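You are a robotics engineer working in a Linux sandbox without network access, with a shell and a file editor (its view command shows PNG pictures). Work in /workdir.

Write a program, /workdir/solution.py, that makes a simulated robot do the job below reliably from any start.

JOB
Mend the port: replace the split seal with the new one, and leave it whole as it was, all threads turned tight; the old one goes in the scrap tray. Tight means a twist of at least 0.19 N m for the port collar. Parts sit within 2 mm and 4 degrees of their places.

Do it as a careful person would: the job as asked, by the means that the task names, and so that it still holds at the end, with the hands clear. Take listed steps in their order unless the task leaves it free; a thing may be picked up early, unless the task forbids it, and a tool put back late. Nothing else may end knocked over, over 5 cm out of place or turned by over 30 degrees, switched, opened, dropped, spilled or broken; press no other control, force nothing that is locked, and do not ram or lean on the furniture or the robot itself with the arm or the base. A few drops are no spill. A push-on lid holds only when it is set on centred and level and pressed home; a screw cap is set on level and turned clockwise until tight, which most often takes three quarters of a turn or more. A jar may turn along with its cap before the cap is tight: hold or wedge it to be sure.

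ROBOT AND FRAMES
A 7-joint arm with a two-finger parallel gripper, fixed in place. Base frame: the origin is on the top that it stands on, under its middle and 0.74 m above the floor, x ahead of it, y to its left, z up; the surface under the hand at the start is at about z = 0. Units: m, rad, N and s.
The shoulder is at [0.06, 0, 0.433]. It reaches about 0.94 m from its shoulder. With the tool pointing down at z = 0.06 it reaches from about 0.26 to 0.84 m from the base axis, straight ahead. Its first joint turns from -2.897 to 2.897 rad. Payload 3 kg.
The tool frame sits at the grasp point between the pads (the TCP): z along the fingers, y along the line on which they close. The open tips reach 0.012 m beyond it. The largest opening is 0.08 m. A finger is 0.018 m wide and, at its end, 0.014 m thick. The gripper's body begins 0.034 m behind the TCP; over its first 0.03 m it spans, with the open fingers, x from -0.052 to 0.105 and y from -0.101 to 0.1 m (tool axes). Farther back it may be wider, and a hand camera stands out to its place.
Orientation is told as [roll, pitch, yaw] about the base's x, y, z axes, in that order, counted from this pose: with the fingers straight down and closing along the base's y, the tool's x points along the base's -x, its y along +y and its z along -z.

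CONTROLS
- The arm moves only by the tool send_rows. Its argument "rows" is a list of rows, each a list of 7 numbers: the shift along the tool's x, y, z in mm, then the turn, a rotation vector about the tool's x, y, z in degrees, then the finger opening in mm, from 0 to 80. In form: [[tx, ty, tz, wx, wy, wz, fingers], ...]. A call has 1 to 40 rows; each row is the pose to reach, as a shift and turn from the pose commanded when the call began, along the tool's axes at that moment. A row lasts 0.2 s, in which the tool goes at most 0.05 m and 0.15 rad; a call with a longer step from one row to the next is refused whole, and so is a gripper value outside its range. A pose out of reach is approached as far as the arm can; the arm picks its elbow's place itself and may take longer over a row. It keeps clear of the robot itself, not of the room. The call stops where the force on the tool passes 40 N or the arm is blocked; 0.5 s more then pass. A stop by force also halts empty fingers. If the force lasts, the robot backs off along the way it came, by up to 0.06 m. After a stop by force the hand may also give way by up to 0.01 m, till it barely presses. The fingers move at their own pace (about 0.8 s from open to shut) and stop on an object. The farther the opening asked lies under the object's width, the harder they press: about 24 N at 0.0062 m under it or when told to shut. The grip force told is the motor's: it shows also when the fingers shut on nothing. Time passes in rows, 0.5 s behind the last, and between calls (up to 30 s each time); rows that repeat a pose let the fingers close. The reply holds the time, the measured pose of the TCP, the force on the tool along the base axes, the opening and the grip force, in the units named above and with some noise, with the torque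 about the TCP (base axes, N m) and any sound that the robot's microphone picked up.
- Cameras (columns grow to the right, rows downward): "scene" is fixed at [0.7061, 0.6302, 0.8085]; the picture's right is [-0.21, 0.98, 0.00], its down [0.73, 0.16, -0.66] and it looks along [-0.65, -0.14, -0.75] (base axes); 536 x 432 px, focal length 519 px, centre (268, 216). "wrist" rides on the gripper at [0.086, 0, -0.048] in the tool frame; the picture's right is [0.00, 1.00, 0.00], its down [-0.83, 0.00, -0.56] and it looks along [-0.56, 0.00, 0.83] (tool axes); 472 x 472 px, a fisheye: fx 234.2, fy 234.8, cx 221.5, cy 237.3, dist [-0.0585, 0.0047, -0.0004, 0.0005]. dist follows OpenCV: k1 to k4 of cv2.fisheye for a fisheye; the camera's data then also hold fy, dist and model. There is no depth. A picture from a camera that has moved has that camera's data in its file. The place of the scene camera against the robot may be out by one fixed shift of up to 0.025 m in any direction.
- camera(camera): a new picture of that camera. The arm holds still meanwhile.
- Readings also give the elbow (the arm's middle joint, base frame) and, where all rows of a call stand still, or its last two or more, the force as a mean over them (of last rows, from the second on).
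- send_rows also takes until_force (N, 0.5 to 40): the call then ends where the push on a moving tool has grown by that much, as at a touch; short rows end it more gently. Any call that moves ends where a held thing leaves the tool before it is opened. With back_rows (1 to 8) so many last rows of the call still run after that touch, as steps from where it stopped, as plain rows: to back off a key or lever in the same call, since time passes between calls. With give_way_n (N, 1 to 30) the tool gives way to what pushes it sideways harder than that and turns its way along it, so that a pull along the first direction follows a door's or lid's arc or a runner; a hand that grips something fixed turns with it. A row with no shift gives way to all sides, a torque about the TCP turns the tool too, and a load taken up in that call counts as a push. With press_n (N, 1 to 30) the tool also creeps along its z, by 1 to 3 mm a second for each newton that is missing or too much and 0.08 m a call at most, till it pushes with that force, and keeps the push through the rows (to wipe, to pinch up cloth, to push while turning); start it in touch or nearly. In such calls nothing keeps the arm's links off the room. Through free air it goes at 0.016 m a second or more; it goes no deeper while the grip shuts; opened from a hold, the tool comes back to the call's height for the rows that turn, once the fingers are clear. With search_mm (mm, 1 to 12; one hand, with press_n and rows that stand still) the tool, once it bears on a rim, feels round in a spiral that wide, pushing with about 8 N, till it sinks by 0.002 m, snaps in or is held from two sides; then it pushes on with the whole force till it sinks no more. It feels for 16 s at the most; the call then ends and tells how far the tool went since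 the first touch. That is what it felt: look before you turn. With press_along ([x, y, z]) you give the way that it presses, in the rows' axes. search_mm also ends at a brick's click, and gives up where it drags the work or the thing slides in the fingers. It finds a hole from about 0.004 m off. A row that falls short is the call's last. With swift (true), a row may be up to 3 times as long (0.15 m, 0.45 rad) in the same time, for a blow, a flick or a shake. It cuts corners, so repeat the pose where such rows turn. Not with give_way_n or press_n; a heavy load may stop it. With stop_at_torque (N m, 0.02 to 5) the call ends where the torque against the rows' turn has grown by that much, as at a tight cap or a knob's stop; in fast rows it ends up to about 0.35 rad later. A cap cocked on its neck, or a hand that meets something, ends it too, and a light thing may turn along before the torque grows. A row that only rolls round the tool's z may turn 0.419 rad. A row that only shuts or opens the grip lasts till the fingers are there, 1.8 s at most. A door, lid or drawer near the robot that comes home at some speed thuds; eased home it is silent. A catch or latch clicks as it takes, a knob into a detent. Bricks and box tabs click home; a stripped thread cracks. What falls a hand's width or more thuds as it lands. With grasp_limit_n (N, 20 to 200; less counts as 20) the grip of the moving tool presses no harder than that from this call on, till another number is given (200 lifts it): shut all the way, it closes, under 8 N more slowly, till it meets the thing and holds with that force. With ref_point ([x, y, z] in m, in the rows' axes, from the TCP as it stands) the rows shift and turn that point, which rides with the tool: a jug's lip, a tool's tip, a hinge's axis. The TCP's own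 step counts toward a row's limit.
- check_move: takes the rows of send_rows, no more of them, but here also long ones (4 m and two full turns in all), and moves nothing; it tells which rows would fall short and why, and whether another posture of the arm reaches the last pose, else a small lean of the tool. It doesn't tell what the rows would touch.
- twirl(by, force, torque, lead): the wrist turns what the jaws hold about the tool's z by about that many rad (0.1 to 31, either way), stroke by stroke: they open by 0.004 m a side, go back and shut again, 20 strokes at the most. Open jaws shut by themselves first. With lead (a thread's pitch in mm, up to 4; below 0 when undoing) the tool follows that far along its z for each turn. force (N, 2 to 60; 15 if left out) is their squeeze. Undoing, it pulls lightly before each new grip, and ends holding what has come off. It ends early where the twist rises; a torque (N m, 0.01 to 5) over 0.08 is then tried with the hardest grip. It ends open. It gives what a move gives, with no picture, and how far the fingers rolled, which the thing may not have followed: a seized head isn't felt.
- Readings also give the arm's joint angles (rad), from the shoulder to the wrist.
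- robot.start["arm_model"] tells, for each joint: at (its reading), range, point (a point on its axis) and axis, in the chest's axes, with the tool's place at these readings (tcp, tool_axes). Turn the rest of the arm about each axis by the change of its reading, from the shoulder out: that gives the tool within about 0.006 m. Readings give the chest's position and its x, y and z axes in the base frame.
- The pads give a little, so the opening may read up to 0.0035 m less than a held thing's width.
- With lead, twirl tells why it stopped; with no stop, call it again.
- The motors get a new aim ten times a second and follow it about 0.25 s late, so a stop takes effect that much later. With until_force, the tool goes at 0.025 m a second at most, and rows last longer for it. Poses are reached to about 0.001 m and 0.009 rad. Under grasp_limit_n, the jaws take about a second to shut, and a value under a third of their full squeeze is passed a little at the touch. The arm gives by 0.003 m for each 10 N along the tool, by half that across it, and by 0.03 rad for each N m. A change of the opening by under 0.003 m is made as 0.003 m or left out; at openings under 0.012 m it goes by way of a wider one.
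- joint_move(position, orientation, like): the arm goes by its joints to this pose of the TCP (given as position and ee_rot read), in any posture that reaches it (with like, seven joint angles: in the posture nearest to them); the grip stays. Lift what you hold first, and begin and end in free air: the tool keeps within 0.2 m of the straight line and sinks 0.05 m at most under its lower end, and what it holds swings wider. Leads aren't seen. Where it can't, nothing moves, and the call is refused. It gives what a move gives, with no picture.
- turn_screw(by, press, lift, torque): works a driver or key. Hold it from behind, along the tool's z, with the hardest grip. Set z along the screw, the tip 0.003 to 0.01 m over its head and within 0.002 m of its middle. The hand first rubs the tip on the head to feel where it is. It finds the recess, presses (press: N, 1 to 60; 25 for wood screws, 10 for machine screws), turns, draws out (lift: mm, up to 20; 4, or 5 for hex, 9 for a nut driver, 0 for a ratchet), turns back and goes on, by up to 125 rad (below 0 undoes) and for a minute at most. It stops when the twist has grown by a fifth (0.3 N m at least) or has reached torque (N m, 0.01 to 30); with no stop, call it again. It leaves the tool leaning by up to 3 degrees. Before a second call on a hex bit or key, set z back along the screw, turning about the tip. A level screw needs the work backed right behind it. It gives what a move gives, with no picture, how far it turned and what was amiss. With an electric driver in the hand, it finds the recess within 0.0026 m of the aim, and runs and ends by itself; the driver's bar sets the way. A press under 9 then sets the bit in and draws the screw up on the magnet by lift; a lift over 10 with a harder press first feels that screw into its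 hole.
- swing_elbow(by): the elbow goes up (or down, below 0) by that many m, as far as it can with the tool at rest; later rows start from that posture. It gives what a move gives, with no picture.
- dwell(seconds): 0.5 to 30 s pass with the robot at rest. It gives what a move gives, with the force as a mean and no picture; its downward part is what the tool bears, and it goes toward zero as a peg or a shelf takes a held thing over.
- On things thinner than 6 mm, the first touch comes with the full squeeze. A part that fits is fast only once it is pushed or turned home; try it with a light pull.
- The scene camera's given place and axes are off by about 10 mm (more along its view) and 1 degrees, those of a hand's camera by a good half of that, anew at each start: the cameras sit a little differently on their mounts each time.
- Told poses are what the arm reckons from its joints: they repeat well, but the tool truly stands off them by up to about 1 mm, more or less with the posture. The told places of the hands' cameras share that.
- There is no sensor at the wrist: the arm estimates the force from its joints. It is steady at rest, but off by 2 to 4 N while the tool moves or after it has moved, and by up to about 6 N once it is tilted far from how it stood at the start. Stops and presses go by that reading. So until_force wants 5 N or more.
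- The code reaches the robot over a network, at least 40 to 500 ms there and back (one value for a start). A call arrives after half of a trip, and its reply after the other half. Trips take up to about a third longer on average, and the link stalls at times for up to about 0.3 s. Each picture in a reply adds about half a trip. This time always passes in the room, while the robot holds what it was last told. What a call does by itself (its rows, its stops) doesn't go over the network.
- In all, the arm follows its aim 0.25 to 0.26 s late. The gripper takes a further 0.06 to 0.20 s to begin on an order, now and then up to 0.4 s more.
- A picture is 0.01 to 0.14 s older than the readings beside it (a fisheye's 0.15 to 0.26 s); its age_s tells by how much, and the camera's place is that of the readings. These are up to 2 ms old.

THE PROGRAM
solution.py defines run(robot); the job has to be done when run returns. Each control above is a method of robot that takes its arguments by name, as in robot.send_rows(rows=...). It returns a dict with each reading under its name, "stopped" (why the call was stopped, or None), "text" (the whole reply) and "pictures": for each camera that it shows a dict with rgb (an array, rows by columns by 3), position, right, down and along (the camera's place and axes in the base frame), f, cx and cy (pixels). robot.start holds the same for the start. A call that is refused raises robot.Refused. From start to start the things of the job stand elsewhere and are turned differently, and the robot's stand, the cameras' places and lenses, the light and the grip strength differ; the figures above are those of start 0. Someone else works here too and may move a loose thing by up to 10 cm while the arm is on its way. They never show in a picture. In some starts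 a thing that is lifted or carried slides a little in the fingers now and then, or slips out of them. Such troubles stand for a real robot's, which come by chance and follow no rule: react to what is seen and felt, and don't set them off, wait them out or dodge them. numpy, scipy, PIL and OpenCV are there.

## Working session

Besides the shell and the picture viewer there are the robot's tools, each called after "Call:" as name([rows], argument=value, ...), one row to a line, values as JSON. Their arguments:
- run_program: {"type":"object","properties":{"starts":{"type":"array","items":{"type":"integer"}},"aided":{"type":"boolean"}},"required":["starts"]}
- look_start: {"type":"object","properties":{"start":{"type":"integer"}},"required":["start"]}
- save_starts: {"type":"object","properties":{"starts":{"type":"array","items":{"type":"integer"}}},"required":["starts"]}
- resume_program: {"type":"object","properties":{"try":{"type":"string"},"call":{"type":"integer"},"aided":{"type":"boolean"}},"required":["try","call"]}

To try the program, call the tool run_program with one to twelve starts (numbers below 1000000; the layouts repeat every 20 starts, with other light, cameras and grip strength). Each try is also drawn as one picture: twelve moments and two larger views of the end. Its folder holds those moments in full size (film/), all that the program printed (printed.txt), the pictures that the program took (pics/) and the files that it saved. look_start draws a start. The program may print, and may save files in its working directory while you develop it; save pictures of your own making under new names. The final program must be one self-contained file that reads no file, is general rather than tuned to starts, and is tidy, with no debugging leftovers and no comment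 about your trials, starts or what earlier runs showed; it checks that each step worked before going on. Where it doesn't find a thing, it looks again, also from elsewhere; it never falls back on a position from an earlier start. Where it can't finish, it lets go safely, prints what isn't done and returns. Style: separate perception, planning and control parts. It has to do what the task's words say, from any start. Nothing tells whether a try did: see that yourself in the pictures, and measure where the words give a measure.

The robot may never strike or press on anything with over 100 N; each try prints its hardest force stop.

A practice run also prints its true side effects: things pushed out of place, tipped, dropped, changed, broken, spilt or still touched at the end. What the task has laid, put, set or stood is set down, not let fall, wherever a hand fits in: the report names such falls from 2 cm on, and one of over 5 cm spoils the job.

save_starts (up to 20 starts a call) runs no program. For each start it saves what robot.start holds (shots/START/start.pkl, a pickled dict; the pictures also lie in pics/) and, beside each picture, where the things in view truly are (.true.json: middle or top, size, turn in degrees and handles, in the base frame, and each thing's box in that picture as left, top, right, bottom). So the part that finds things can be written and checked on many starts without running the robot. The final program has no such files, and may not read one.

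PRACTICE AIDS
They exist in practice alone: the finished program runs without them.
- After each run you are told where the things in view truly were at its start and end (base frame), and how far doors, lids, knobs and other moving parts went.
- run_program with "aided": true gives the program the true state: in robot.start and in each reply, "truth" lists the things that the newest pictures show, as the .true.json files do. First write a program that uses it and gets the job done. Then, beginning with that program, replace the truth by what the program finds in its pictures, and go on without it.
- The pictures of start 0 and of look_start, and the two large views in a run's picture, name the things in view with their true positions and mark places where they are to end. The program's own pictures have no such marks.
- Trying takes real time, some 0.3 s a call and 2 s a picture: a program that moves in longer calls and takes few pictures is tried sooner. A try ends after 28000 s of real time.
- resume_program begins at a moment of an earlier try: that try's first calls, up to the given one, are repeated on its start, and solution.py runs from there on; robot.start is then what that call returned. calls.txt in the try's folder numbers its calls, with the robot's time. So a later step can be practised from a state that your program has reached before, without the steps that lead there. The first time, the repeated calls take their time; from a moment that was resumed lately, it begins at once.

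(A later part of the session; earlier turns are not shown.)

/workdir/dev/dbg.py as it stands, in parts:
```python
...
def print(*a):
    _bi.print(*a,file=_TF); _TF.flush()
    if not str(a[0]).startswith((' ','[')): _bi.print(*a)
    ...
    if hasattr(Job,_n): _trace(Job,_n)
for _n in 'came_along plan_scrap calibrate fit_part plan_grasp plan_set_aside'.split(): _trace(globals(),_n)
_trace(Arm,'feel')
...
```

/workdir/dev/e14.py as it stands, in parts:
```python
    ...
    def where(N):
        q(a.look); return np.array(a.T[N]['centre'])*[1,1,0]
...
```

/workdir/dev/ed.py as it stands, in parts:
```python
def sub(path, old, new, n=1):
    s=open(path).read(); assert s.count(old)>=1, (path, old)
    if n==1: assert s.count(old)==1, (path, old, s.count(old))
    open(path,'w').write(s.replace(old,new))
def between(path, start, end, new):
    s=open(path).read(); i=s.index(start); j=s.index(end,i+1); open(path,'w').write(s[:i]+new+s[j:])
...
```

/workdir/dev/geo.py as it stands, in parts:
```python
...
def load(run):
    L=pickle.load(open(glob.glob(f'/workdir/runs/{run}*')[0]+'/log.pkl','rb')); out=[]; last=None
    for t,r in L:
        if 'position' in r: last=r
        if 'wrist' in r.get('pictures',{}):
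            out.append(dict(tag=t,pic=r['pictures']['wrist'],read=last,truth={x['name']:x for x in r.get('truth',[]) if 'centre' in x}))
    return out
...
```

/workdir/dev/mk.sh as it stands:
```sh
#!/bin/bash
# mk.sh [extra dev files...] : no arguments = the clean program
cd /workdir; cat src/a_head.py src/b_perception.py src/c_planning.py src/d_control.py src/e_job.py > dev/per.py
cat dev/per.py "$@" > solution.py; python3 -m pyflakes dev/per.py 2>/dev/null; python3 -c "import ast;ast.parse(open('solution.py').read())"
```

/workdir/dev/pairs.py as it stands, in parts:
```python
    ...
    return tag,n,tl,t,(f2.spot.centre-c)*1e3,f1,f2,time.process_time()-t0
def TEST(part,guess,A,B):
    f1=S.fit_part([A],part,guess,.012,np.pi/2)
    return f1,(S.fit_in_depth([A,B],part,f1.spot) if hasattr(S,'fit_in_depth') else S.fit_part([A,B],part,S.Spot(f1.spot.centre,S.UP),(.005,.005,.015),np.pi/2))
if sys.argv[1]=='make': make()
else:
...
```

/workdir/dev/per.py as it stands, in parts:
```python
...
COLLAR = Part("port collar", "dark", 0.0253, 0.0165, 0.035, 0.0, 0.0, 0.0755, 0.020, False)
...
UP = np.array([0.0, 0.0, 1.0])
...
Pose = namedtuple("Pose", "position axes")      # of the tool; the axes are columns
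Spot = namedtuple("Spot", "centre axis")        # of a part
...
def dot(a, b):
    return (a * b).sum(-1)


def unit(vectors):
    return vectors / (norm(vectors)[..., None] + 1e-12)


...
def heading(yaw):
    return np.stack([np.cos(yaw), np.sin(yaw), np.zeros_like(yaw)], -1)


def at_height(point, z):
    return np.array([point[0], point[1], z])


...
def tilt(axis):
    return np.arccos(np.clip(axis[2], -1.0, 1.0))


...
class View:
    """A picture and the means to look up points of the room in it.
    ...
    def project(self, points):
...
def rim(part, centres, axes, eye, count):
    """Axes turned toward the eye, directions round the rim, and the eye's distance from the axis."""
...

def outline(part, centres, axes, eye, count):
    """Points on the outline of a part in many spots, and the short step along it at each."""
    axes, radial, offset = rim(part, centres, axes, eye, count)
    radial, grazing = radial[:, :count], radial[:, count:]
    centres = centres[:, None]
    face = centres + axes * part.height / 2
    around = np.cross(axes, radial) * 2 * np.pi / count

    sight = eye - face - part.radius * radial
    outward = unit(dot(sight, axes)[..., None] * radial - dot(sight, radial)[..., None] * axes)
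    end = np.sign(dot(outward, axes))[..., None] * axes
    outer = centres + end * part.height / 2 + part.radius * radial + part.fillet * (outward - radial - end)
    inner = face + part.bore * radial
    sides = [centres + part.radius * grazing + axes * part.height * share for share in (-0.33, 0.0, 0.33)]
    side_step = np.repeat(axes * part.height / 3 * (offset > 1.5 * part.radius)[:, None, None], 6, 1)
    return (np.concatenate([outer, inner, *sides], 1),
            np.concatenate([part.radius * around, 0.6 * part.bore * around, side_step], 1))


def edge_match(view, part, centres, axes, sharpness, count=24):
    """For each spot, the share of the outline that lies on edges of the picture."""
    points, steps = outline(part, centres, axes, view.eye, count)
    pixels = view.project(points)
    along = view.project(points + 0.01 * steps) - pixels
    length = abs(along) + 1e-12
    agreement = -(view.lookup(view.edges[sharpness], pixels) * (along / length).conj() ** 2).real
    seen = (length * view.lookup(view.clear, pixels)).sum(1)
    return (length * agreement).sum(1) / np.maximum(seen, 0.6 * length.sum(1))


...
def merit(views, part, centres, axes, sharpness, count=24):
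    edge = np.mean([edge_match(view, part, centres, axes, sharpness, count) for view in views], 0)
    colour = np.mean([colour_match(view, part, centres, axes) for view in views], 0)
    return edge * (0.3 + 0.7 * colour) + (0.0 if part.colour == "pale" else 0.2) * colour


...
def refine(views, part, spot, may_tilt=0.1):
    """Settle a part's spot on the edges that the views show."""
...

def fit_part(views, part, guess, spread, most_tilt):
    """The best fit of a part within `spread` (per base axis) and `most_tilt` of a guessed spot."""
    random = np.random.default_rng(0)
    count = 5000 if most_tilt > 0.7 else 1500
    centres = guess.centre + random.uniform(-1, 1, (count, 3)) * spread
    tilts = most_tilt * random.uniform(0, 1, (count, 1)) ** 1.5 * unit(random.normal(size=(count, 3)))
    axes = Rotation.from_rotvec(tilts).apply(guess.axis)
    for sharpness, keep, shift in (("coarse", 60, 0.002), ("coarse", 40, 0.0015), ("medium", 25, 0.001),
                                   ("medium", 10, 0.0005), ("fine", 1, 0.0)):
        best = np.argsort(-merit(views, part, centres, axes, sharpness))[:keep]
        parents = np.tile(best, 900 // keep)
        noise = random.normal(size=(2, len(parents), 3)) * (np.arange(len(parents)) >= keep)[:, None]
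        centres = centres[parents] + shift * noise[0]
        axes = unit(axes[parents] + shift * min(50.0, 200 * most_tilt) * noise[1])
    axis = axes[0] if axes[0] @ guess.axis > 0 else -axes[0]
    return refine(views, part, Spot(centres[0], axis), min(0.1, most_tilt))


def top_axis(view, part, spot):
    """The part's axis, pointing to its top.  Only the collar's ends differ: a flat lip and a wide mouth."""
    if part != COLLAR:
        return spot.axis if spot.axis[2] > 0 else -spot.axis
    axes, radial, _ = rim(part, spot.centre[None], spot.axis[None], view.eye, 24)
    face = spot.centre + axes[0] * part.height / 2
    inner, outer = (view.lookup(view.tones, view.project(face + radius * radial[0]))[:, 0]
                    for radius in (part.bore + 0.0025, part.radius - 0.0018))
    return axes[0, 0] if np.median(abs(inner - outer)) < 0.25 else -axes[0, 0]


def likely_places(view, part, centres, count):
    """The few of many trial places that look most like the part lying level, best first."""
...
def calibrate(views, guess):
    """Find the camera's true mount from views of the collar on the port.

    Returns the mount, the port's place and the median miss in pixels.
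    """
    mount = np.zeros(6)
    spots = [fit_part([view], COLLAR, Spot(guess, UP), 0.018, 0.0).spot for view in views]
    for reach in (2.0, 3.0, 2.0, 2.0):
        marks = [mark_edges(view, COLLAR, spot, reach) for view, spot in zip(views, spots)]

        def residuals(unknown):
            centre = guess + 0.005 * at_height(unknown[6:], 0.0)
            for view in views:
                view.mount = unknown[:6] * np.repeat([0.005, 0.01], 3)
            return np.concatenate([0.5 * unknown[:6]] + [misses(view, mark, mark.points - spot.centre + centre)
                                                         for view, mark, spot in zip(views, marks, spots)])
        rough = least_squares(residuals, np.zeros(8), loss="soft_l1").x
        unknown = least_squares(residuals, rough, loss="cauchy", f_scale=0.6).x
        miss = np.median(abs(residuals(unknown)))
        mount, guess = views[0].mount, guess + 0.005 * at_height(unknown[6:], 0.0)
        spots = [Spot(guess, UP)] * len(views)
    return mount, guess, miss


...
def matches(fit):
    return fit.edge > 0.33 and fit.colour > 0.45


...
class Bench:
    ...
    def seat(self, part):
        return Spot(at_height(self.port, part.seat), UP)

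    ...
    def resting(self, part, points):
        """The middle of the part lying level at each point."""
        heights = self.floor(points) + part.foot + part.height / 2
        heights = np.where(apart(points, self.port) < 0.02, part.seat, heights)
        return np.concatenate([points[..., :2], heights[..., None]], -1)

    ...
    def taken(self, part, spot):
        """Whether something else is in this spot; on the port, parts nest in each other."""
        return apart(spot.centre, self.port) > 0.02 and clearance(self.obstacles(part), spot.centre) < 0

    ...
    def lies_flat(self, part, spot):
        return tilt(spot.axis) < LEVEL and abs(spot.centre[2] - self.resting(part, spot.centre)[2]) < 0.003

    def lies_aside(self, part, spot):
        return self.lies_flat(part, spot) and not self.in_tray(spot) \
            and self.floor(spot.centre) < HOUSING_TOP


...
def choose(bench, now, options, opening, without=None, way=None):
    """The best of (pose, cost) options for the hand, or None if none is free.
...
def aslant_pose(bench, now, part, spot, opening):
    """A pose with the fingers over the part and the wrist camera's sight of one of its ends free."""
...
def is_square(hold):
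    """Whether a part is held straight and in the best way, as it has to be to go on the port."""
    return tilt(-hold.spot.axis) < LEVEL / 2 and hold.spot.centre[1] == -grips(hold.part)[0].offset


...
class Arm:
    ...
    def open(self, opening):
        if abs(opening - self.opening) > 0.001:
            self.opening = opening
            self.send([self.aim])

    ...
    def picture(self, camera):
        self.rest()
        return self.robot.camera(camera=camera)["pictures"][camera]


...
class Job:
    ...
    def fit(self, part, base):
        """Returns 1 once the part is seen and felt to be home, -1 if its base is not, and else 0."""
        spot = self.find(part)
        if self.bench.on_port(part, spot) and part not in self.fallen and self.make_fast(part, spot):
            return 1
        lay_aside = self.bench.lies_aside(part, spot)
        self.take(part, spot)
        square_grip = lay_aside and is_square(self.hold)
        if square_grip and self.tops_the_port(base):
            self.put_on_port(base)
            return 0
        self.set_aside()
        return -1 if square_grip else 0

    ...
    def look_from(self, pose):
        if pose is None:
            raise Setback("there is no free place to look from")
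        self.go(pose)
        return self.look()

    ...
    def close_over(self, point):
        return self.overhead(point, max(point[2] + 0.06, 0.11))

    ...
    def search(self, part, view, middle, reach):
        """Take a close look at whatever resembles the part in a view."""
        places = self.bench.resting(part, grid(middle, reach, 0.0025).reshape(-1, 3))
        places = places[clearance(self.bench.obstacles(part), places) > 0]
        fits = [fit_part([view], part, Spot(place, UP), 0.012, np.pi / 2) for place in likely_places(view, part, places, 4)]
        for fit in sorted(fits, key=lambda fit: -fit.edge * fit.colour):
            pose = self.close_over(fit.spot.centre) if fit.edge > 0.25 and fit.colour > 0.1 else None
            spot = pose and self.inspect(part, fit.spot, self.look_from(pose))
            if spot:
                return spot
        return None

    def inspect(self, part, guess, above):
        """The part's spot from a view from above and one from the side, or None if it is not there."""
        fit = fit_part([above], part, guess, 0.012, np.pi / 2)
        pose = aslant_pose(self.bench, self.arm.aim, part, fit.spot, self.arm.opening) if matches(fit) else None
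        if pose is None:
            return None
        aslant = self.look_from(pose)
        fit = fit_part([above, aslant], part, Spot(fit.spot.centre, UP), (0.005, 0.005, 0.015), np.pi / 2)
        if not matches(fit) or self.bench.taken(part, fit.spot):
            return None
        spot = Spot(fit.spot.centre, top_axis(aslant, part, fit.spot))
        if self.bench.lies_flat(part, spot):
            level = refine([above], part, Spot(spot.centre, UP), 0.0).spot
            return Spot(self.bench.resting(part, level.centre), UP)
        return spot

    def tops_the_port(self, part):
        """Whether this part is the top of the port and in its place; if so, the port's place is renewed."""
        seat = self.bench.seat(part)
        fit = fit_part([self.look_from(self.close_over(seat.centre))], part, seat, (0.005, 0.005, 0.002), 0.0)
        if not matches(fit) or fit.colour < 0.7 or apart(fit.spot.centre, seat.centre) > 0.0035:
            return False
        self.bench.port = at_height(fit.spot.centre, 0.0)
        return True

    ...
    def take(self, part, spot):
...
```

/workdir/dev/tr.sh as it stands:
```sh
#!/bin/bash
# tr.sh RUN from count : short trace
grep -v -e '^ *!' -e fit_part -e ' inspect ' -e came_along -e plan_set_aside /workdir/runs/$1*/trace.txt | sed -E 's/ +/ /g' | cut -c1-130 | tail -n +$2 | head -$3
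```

```bash
cd /workdir; cat dev/show.py; cat dev/ed.py
```

```text
import sys, cv2, numpy as np, glob, pickle
# usage: show.py run idx,idx,... [scale] [crop x0,y0,x1,y1 | -] [cols] [gamma]
run=sys.argv[1]; idx=sys.argv[2].split(','); sc=float(sys.argv[3]) if len(sys.argv)>3 else 1
crop=[int(v) for v in sys.argv[4].split(',')] if len(sys.argv)>4 and sys.argv[4]!='-' else None
cols=int(sys.argv[5]) if len(sys.argv)>5 else 3
gam=float(sys.argv[6]) if len(sys.argv)>6 else 1
d=sorted(glob.glob(f'runs/{run}*'))[0]
L=pickle.load(open(d+'/log.pkl','rb'))
P=[r['pictures'] for t,r in L if r.get('pictures')]
ims=[]
for i in idx:
    p=P[int(i)]; im=(p.get('wrist') or p['scene'])['rgb'][:,:,::-1].copy()
    if im.shape[:2]!=(472,472):
        im=cv2.resize(im,(472,380)); im=np.vstack([im,np.zeros((92,472,3),np.uint8)])
    if crop: im=im[crop[1]:crop[3],crop[0]:crop[2]]
    im=cv2.resize(im,None,fx=sc,fy=sc,interpolation=cv2.INTER_CUBIC if sc>1 else cv2.INTER_AREA)
    im=(255*(im/255)**gam).astype(np.uint8)
    cv2.putText(im,str(i),(5,20),0,0.7,(0,255,255),2)
    ims.append(im)
while len(ims)%cols and len(ims)>cols: ims.append(np.zeros_like(ims[0]))
cv2.imwrite('dev/v.png',np.vstack([np.hstack(ims[r:r+cols]) for r in range(0,len(ims),cols)]))
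def sub(path, old, new, n=1):
    s=open(path).read(); assert s.count(old)>=1, (path, old)
    if n==1: assert s.count(old)==1, (path, old, s.count(old))
    open(path,'w').write(s.replace(old,new))
def between(path, start, end, new):
    s=open(path).read(); i=s.index(start); j=s.index(end,i+1); open(path,'w').write(s[:i]+new+s[j:])
A,B,C,D,E=['/workdir/src/'+f for f in ('a_head.py','b_perception.py','c_planning.py','d_control.py','e_job.py')]
```

```bash
cd /workdir && dev/mk.sh && (ls /tmp/pairs.pkl || python3 dev/pairs.py make '029_*' '030_*' '031_*' '034_*') && time python3 dev/pairs.py test collar
```

```text
/tmp/pairs.pkl
030_start17:32 collar t90/99 [-2.7  1.3 -1.4] e0.50 c0.85 | e0.45 c0.96
031_start25:21 collar t90/90 [  4.4  -3.5 -12.4] e0.48 c1.00 | e0.24 c0.93
031_start27:103 collar t90/92 [-4.4 -3.5 -8.6] e0.39 c1.00 | e0.33 c0.98
031_start27:107 collar t90/86 [ -0.8  -6.5 -20.5] e0.51 c1.00 | e0.07 c1.00
031_start27:109 collar t90/52 [ -4.2  -4.2 -23.1] e0.54 c1.00 | e0.15 c1.00
031_start27:114 collar t90/125 [  6.6   6.7 -22.2] e0.64 c1.00 | e0.18 c0.84
031_start31:23 collar t90/100 [-1.8  0.8 -1.1] e0.72 c0.73 | e0.45 c1.00
034_start33:22 collar t90/85 [  7.3  -2.7 -18.9] e0.56 c0.90 | e0.20 c0.74
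034_start33:58 collar t180/14 [ 2.  -1.  -7.7] e0.63 c1.00 | e0.44 c0.98
034_start33:62 collar t90/102 [ 3.4  1.5 -2.4] e0.44 c0.90 | e0.43 c0.85
034_start33:64 collar t90/87 [-1.9 -0.7  0.8] e0.68 c0.65 | e0.31 c0.97
('collar', 'level') 23/23 median xy z t [0.8 0.4 0.6] edge min 0.67
('collar', 'odd') 15/26 median xy z t [1.9 1.  1.3] edge min 0.41
time 0.55
real	0m17.038s
user	0m26.779s
sys	0m1.720s
```

```bash
cd /workdir && cat > dev/pairshow.py <<'E'
# pairshow.py tag,tag : pictures of a pair with the fitted outlines
import sys,pickle,numpy as np,cv2
sys.path.insert(0,'dev'); import per as S, held
D=pickle.load(open('/tmp/pairs.pkl','rb')); rows=[]
for k,d in enumerate(D):
    if d[0] not in sys.argv[1].split(','): continue
    tag,n,c,tl,m,grey,a,b=d; part=held.PARTS[n]; rng=np.random.default_rng(k)
    A,B=(S.View(x[0],m,grey,S.Pose(*x[1]),x[2]) for x in (a,b))
    guess=S.Spot(c+rng.uniform(-1,1,3)*(.006,.006,.008),S.UP)
    f1=S.fit_part([A],part,guess,.012,np.pi/2)
    f2=S.fit_in_depth([A,B],part,f1.spot) if hasattr(S,'fit_in_depth') else S.fit_part([A,B],part,S.Spot(f1.spot.centre,S.UP),(.005,.005,.015),np.pi/2)
    row=[]
    for V in (A,B):
        im=cv2.resize((255*(V.picture['rgb'][:,:,::-1]/255)**.6).astype(np.uint8),None,fx=1.5,fy=1.5); 
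        for f,col in ((f1,(0,255,255)),(f2,(0,0,255))):
            pts,_=S.outline(part,f.spot.centre[None],f.spot.axis[None],V.eye,48)
            for p in V.project(pts[0]): cv2.circle(im,(int(p.real*1.5),int(p.imag*1.5)),1,col,-1)
        p=V.project(c)*1.5; im=np.pad(im,((130,130),(130,130),(0,0))); x,y=int(p.real)+130,int(p.imag)+130
        row.append(im[y-130:y+130,x-130:x+130])
    rows.append(np.vstack(row))
cv2.imwrite('dev/v.png',np.hstack(rows))
E
python3 dev/pairshow.py 031_start25:21,031_start27:107,031_start27:114,034_start33:22,034_start33:58,031_start31:23
```

```text
(no output)
```

View /workdir/dev/v.png

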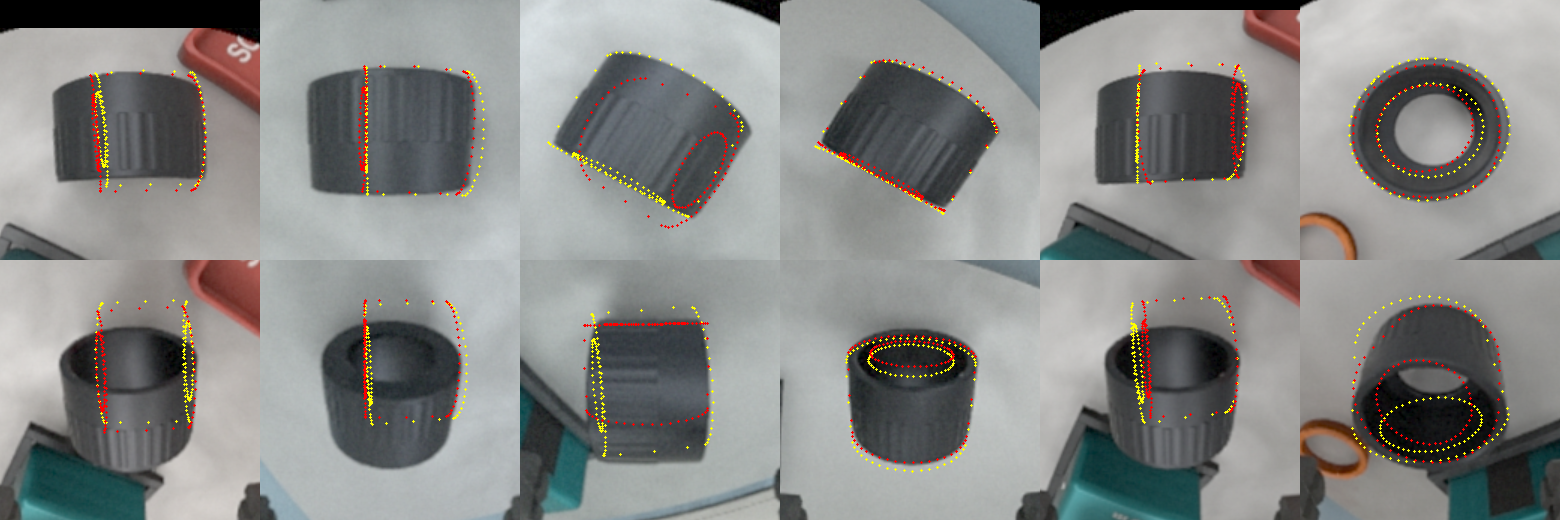

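```bash
cd /workdir && cp -r src dev/src_v2 && PYTHONPATH=dev python3 - <<'E'
from ed import *
between(B,'def fit_part(','def top_axis(','''def evolve(views, part, centres, axes, may_tilt):
    """Breed the best of many trial spots to fit the views ever more finely."""
    random = np.random.default_rng(0)
    for sharpness, keep, shift in (("coarse", 60, 0.002), ("coarse", 40, 0.0015), ("medium", 25, 0.001),
                                   ("medium", 10, 0.0005), ("fine", 1, 0.0)):
        best = np.argsort(-merit(views, part, centres, axes, sharpness))[:keep]
        parents = np.tile(best, 900 // keep)
        noise = random.normal(size=(2, len(parents), 3)) * (np.arange(len(parents)) >= keep)[:, None]
        centres = centres[parents] + shift * noise[0]
        axes = unit(axes[parents] + shift * 50.0 * may_tilt * noise[1])
    return refine(views, part, Spot(centres[0], axes[0]), 0.1 * may_tilt)


def fit_level(view, part, guess, spread):
    """The best fit of a level part within `spread` (per base axis) of a guessed centre."""
    centres = guess + np.random.default_rng(0).uniform(-1, 1, (1500, 3)) * spread
    return evolve([view], part, centres, np.tile(UP, (1500, 1)), False)


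def fit_loose(views, part, guess, depth):
    """The best fit of a part that may lie any way, within `depth` of a guess along the first view's sight."""
    random = np.random.default_rng(0)
    count = 6000
    along = unit(guess.centre - views[0].eye)
    centres = (guess.centre + random.uniform(-1, 1, (count, 3)) * SPREAD[len(views)]
               + random.uniform(-depth, depth, (count, 1)) * along)
    usual = [UP, guess.axis, heading(random.uniform(0, np.pi, count)), unit(random.normal(size=(count, 3)))]
    axes = np.choose(random.integers(4, size=(count, 1)), usual)
    return evolve(views, part, centres, unit(axes + 0.05 * random.normal(size=(count, 3))), True)


SPREAD = {1: 0.012, 2: 0.005}


''')
sub(B,'fit_part([view], COLLAR, Spot(guess, UP), 0.018, 0.0)','fit_level(view, COLLAR, guess, 0.018)')
s=open('dev/pairs.py').read()
i=s.index('def TEST'); j=s.index("if sys.argv[1]=='make'")
s=s[:i]+'''def TEST(part,guess,A,B):
    f1=S.fit_loose([A],part,guess,0.0)
    return f1,S.fit_loose([A,B],part,f1.spot,0.025)
'''+s[j:]
open('dev/pairs.py','w').write(s)
s=open('dev/pairshow.py').read()
i=s.index('    f1=S.'); j=s.index("    row=[]")
s=s[:i]+"    f1=S.fit_loose([A],part,guess,0.0); f2=S.fit_loose([A,B],part,f1.spot,0.025)\n"+s[j:]
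open('dev/pairshow.py','w').write(s)
E
dev/mk.sh; time python3 dev/pairs.py test
```

```text
031_start27:114 collar t90/85 [ 2.2 -0.4  0.4] e0.80 c0.83 | e0.27 c0.96
031_start29:67 e ring t19/6 [-1.2  1.1 -3.6] e0.67 c1.00 | e0.47 c0.96
034_start33:62 collar t90/94 [  5.5  -4.3 -12.7] e0.50 c1.00 | e0.12 c0.97
034_start33:64 collar t90/87 [-1.9 -0.7  0.7] e0.41 c0.98 | e0.32 c0.97
034_start39:22 e ring t0/11 [-0.2  0.8 -2.8] e0.68 c0.81 | e0.45 c0.76
('collar', 'level') 23/23 median xy z t [0.8 0.4 0.5] edge min 0.67
('collar', 'odd') 23/26 median xy z t [1.1 0.6 1.3] edge min 0.34
('e ring', 'level') 22/23 median xy z t [0.7 0.3 2.4] edge min 0.47
('e ring', 'odd') 3/4 median xy z t [1.1 0.6 4.9] edge min 0.42
('t seal', 'level') 17/17 median xy z t [0.8 0.2 1.1] edge min 0.50
('t seal', 'odd') 8/8 median xy z t [1.  0.6 1. ] edge min 0.57
('w seal', 'level') 23/23 median xy z t [0.7 0.3 0.6] edge min 0.72
('w seal', 'odd') 16/16 median xy z t [1.1 0.6 0.4] edge min 0.69
('window', 'level') 27/27 median xy z t [0.8 0.3 0.7] edge min 0.58
('window', 'odd') 1/1 median xy z t [1.  0.2 1.5] edge min 0.52
time 0.61
real	0m52.964s
user	1m40.601s
sys	0m2.980s
```

```bash
cd /workdir && PYTHONPATH=dev python3 - <<'E'
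from ed import *
between(B,'def outline(','def edge_match(','''def outline(part, centres, axes, eye, count):
    """Points on the outline of a part in many spots, and the short step along it at each.

    The outline is the silhouette and, if an end is seen, the rim of the hole.
    """
    axes, radial, offset = rim(part, centres, axes, eye, count)
    radial, grazing = radial[:, :count], radial[:, count:]
    centres = centres[:, None]
    face = centres + axes * part.height / 2
    around = np.cross(axes, radial) * 2 * np.pi / count

    sight = eye - face - part.radius * radial
    over_face, over_wall = dot(sight, axes)[..., None], dot(sight, radial)[..., None]
    outward = unit(over_face * radial - over_wall * axes)
    end = np.sign(dot(outward, axes))[..., None] * axes
    outer = centres + end * part.height / 2 + part.radius * radial + part.fillet * (outward - radial - end)
    outer_step = around * part.radius * ((over_face > 0) | (over_wall > 0))
    inner = face + np.where(over_face > 0, part.bore, part.radius) * radial
    inner_step = around * np.where(over_face > 0, 0.6 * part.bore, part.radius * (over_wall > 0))
    sides = [centres + part.radius * grazing + axes * part.height * share for share in (-0.33, 0.0, 0.33)]
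    side_step = np.repeat(axes * part.height / 3 * (offset > 1.5 * part.radius)[:, None, None], 6, 1)
    return np.concatenate([outer, inner, *sides], 1), np.concatenate([outer_step, inner_step, side_step], 1)


''')
E
dev/mk.sh; time python3 dev/pairs.py test collar;  python3 dev/pairshow.py 031_start27:114,034_start33:62,034_start33:64,034_start33:58,031_start31:23,030_start17:32
```

```text
('collar', 'level') 23/23 median xy z t [0.8 0.4 0.5] edge min 0.67
('collar', 'odd') 26/26 median xy z t [0.8 0.5 0.9] edge min 0.51
time 0.65
real	0m19.081s
user	0m31.740s
sys	0m1.230s
```

View /workdir/dev/v.png

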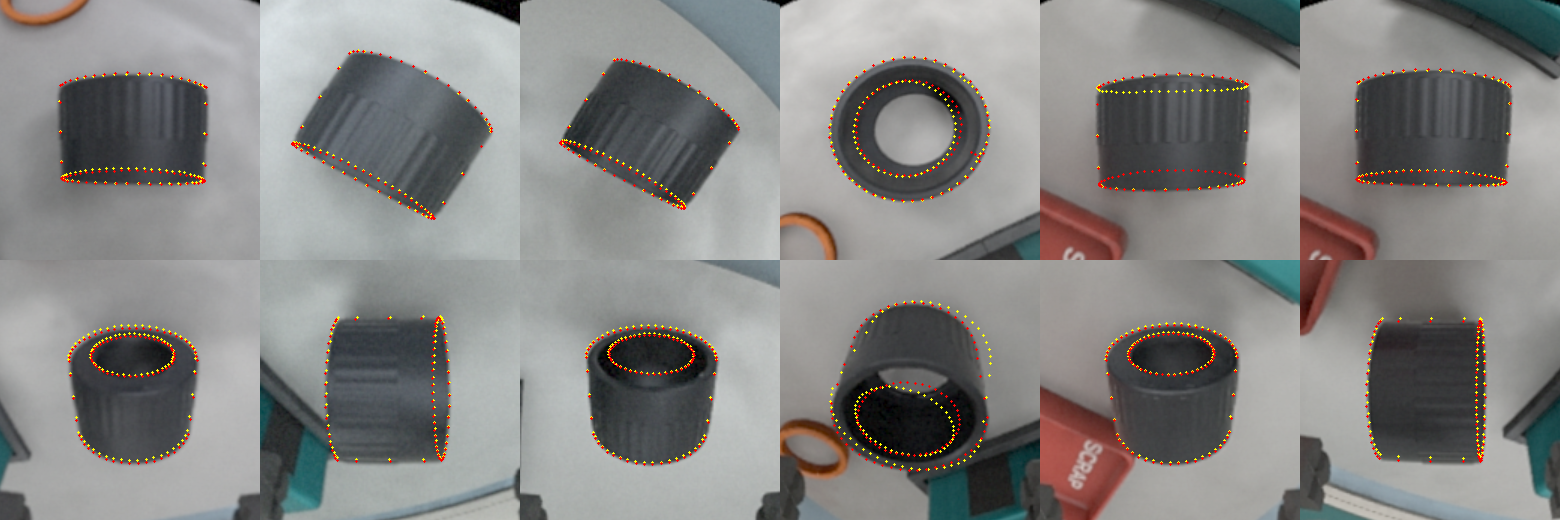

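```bash
cd /workdir && PYTHONPATH=dev python3 - <<'E'
from ed import *
between(B,'def fit_loose(','def top_axis(','''def fit_loose(views, part, guess, spread, depth=0.0):
    """The best fit of a part that may lie any way near a guessed spot, and `depth` nearer to the eye or farther."""
    random = np.random.default_rng(0)
    count = 6000
    centres = (guess.centre + random.uniform(-spread, spread, (count, 3))
               + random.uniform(-depth, depth, (count, 1)) * unit(guess.centre - views[0].eye))
    kinds = [UP, guess.axis, heading(random.uniform(0, np.pi, count)), unit(random.normal(size=(count, 3)))]
    axes = np.choose(random.integers(len(kinds), size=(count, 1)), kinds)
    return evolve(views, part, centres, unit(axes + 0.05 * random.normal(size=(count, 3))), True)


''')
sub(E,'''        fits = [fit_part([view], part, Spot(place, UP), 0.012, np.pi / 2) for place in likely_places(view, part, places, 4)]
''','''        fits = [fit_loose([view], part, Spot(place, UP), 0.012) for place in likely_places(view, part, places, 4)]
''')
sub(E,'fit_part([above], part, guess, 0.012, np.pi / 2)','fit_loose([above], part, guess, 0.012)')
sub(E,'fit_part([above, aslant], part, Spot(fit.spot.centre, UP), (0.005, 0.005, 0.015), np.pi / 2)','fit_loose([above, aslant], part, fit.spot, 0.005, 0.025)')
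sub(E,'fit_part([self.look_from(self.close_over(seat.centre))], part, seat, (0.005, 0.005, 0.002), 0.0)','fit_level(self.look_from(self.close_over(seat.centre)), part, seat.centre, (0.005, 0.005, 0.002))')
for f in ('dev/pairs.py','dev/pairshow.py'):
    s=open(f).read().replace('guess,0.0)','guess,0.012)').replace('f1.spot,0.025)','f1.spot,0.005,0.025)'); open(f,'w').write(s)
s=open('dev/dbg.py').read().replace('calibrate fit_part','calibrate fit_loose fit_level'); open('dev/dbg.py','w').write(s)
s=open('dev/tr.sh').read().replace('-e fit_part','-e fit_part -e fit_loose -e fit_level'); open('dev/tr.sh','w').write(s)
E
dev/mk.sh; grep -n fit_part src/*.py dev/*.py | grep -v per.py | cut -c1-100; python3 dev/pairs.py make '029_*' '030_*' '031_*' '034_*'; python3 dev/pairs.py test ring; python3 dev/pairshow.py 031_start29:67,034_start39:22
```

```text
dev/t9.py:20:        t=time.time(); f=fit_part(vs,part,Spot(c+np.array([.3,-.3,.2])*sp,UP),sp,mt)
168
031_start29:67 e ring t19/6 [-1.2  1.1 -3.6] e0.67 c1.00 | e0.47 c0.96
034_start39:22 e ring t0/11 [-0.2  0.8 -2.8] e0.68 c0.81 | e0.45 c0.76
('e ring', 'level') 22/23 median xy z t [0.7 0.3 2.4] edge min 0.47
('e ring', 'odd') 3/4 median xy z t [1.1 0.6 4.9] edge min 0.42
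time 0.69
```

View /workdir/dev/v.png

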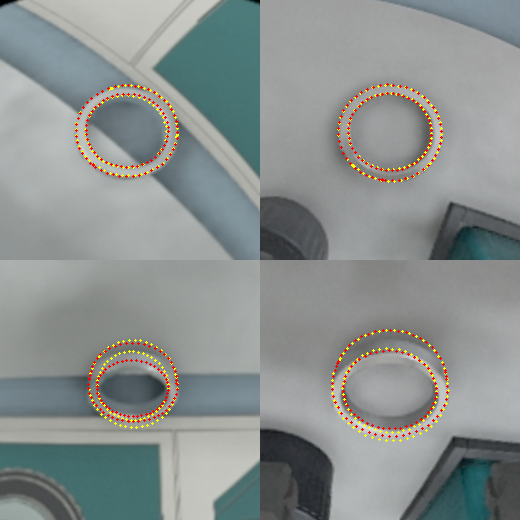

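```bash
cd /workdir && cat > dev/t_level.py <<'E'
import sys,pickle,numpy as np
sys.path.insert(0,'dev'); import per as S, held
from multiprocessing import Pool
D=pickle.load(open('/tmp/pairs.pkl','rb'))
def one(k):
    tag,n,c,tl,m,grey,a,b=D[k]; part=held.PARTS[n]; rng=np.random.default_rng(k+1000)
    A,B=(S.View(x[0],m,grey,S.Pose(*x[1]),x[2]) for x in (a,b))
    f1=S.fit_loose([A],part,S.Spot(c+rng.uniform(-1,1,3)*(.006,.006,.008),S.UP),.012); f2=S.fit_loose([A,B],part,f1.spot,.005,.025)
    tl=min(tl,180-tl)
    z=c[2] if tl<4 else (0.008 if c[2]<.04 else .052)+part.foot+part.height/2
    lv=S.refine([A,B],part,S.Spot(S.at_height(f2.spot.centre,z),S.UP),0.0)
    t=np.degrees(S.tilt(f2.spot.axis)); t=min(t,180-t)
    return n[-6:],tl,t,(f2.spot.centre-c)[2]*1e3,f2.edge,lv.edge,(lv.spot.centre[2]-z)*1e3
K=[k for k in range(len(D)) if 'ring' in D[k][1] or 4<D[k][3]<30]
for r in sorted(Pool(2).map(one,K)): print('%s T%d t%.1f dz%.1f free %.2f level %.2f dz %.1f'%r)
E
python3 dev/t_level.py
```

```text
collar T10 t8.9 dz-0.9 free 0.69 level 0.53 dz 1.7
collar T13 t13.9 dz0.6 free 0.62 level 0.14 dz -4.1
e ring T0 t1.9 dz0.1 free 0.66 level 0.65 dz -0.3
e ring T0 t1.9 dz0.1 free 0.64 level 0.70 dz -0.4
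e ring T0 t2.0 dz0.2 free 0.68 level 0.68 dz -0.2
e ring T0 t2.1 dz-0.1 free 0.68 level 0.71 dz -0.5
e ring T0 t2.1 dz0.4 free 0.46 level 0.45 dz -0.5
e ring T0 t2.2 dz-0.1 free 0.66 level 0.63 dz -0.4
e ring T0 t2.2 dz-0.7 free 0.63 level 0.61 dz -0.5
e ring T0 t2.3 dz0.4 free 0.63 level 0.62 dz -0.1
e ring T0 t2.3 dz-0.5 free 0.56 level 0.55 dz -1.0
e ring T0 t2.3 dz-0.4 free 0.70 level 0.68 dz -0.8
e ring T0 t2.3 dz-0.0 free 0.59 level 0.62 dz -0.5
e ring T0 t2.4 dz-0.1 free 0.72 level 0.73 dz -0.5
e ring T0 t2.4 dz-0.3 free 0.73 level 0.74 dz -0.8
e ring T0 t2.5 dz0.1 free 0.52 level 0.53 dz -0.1
e ring T0 t2.5 dz-0.9 free 0.72 level 0.70 dz -1.3
e ring T0 t2.7 dz0.1 free 0.55 level 0.60 dz -0.3
e ring T0 t2.9 dz-0.1 free 0.56 level 0.60 dz -0.4
e ring T0 t3.0 dz0.3 free 0.69 level 0.72 dz -0.1
e ring T0 t3.3 dz-0.5 free 0.62 level 0.59 dz -0.9
e ring T0 t3.5 dz-0.2 free 0.70 level 0.70 dz -0.5
e ring T0 t3.8 dz0.2 free 0.56 level 0.59 dz -0.4
e ring T0 t5.1 dz-0.5 free 0.43 level 0.48 dz -1.1
e ring T0 t11.2 dz-2.8 free 0.45 level 0.52 dz -0.4
e ring T12 t16.8 dz0.3 free 0.54 level 0.38 dz 1.6
e ring T19 t6.5 dz-2.0 free 0.47 level 0.38 dz -0.1
e ring T19 t11.0 dz-0.7 free 0.42 level 0.38 dz -0.2
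e ring T57 t58.0 dz-0.2 free 0.66 level 0.16 dz 2.6
t seal T10 t9.4 dz0.6 free 0.57 level 0.48 dz 2.5
t seal T10 t10.3 dz-0.0 free 0.65 level 0.20 dz 0.8
t seal T11 t11.1 dz-0.2 free 0.65 level 0.20 dz -1.8
t seal T21 t20.9 dz0.3 free 0.65 level 0.30 dz 3.1
w seal T6 t6.3 dz0.9 free 0.76 level 0.33 dz -0.4
w seal T6 t6.5 dz0.4 free 0.81 level 0.37 dz -1.6
w seal T7 t7.0 dz0.7 free 0.83 level 0.43 dz 0.4
w seal T8 t8.2 dz-0.4 free 0.74 level 0.31 dz 0.0
w seal T20 t18.4 dz0.6 free 0.84 level 0.60 dz -2.8
w seal T20 t18.7 dz1.4 free 0.78 level 0.61 dz -2.2
w seal T20 t20.2 dz0.7 free 0.84 level 0.62 dz -2.5
w seal T20 t20.2 dz0.8 free 0.86 level 0.62 dz -2.4
w seal T23 t23.0 dz1.0 free 0.83 level 0.37 dz -1.6
w seal T23 t23.1 dz0.2 free 0.79 level 0.42 dz -1.8
w seal T23 t23.2 dz0.5 free 0.85 level 0.33 dz -1.2
w seal T23 t23.5 dz-0.0 free 0.84 level 0.32 dz -1.9
w seal T27 t27.4 dz-0.1 free 0.78 level 0.22 dz 2.8
w seal T27 t27.7 dz-0.1 free 0.79 level 0.22 dz 2.1
```

```bash
cd /workdir && PYTHONPATH=dev python3 - <<'E'
from ed import *
between(E,'    def inspect(','    def tops_the_port(','''    def inspect(self, part, guess, above):
        """The part's spot from a view from above and one from the side, or None if it is not there."""
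        bench = self.bench
        fit = fit_loose([above], part, guess, 0.012)
        pose = aslant_pose(bench, self.arm.aim, part, fit.spot, self.arm.opening) if matches(fit) else None
        if pose is None:
            return None
        views = [above, self.look_from(pose)]
        fit = fit_loose(views, part, fit.spot, 0.005, 0.025)
        level = refine(views, part, Spot(bench.resting(part, fit.spot.centre), UP), 0.0)
        fit = level if level.edge > fit.edge else fit
        if not matches(fit) or bench.taken(part, fit.spot):
            return None
        spot = Spot(fit.spot.centre, top_axis(views[1], part, fit.spot))
        if bench.lies_flat(part, spot):
            level = refine([above], part, Spot(spot.centre, UP), 0.0)
            return Spot(bench.resting(part, level.spot.centre), UP)
        return spot

''')
sub(E,'''        lay_aside = self.bench.lies_aside(part, spot)
        self.take(part, spot)
        square_grip = lay_aside and is_square(self.hold)
''','''        lay_flat = self.bench.lies_aside(part, spot)
        self.take(part, spot)
        square_grip = lay_flat and is_square(self.hold)
''')
E
dev/mk.sh dev/dbg.py dev/drop.py
```

```text
(no output)
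```

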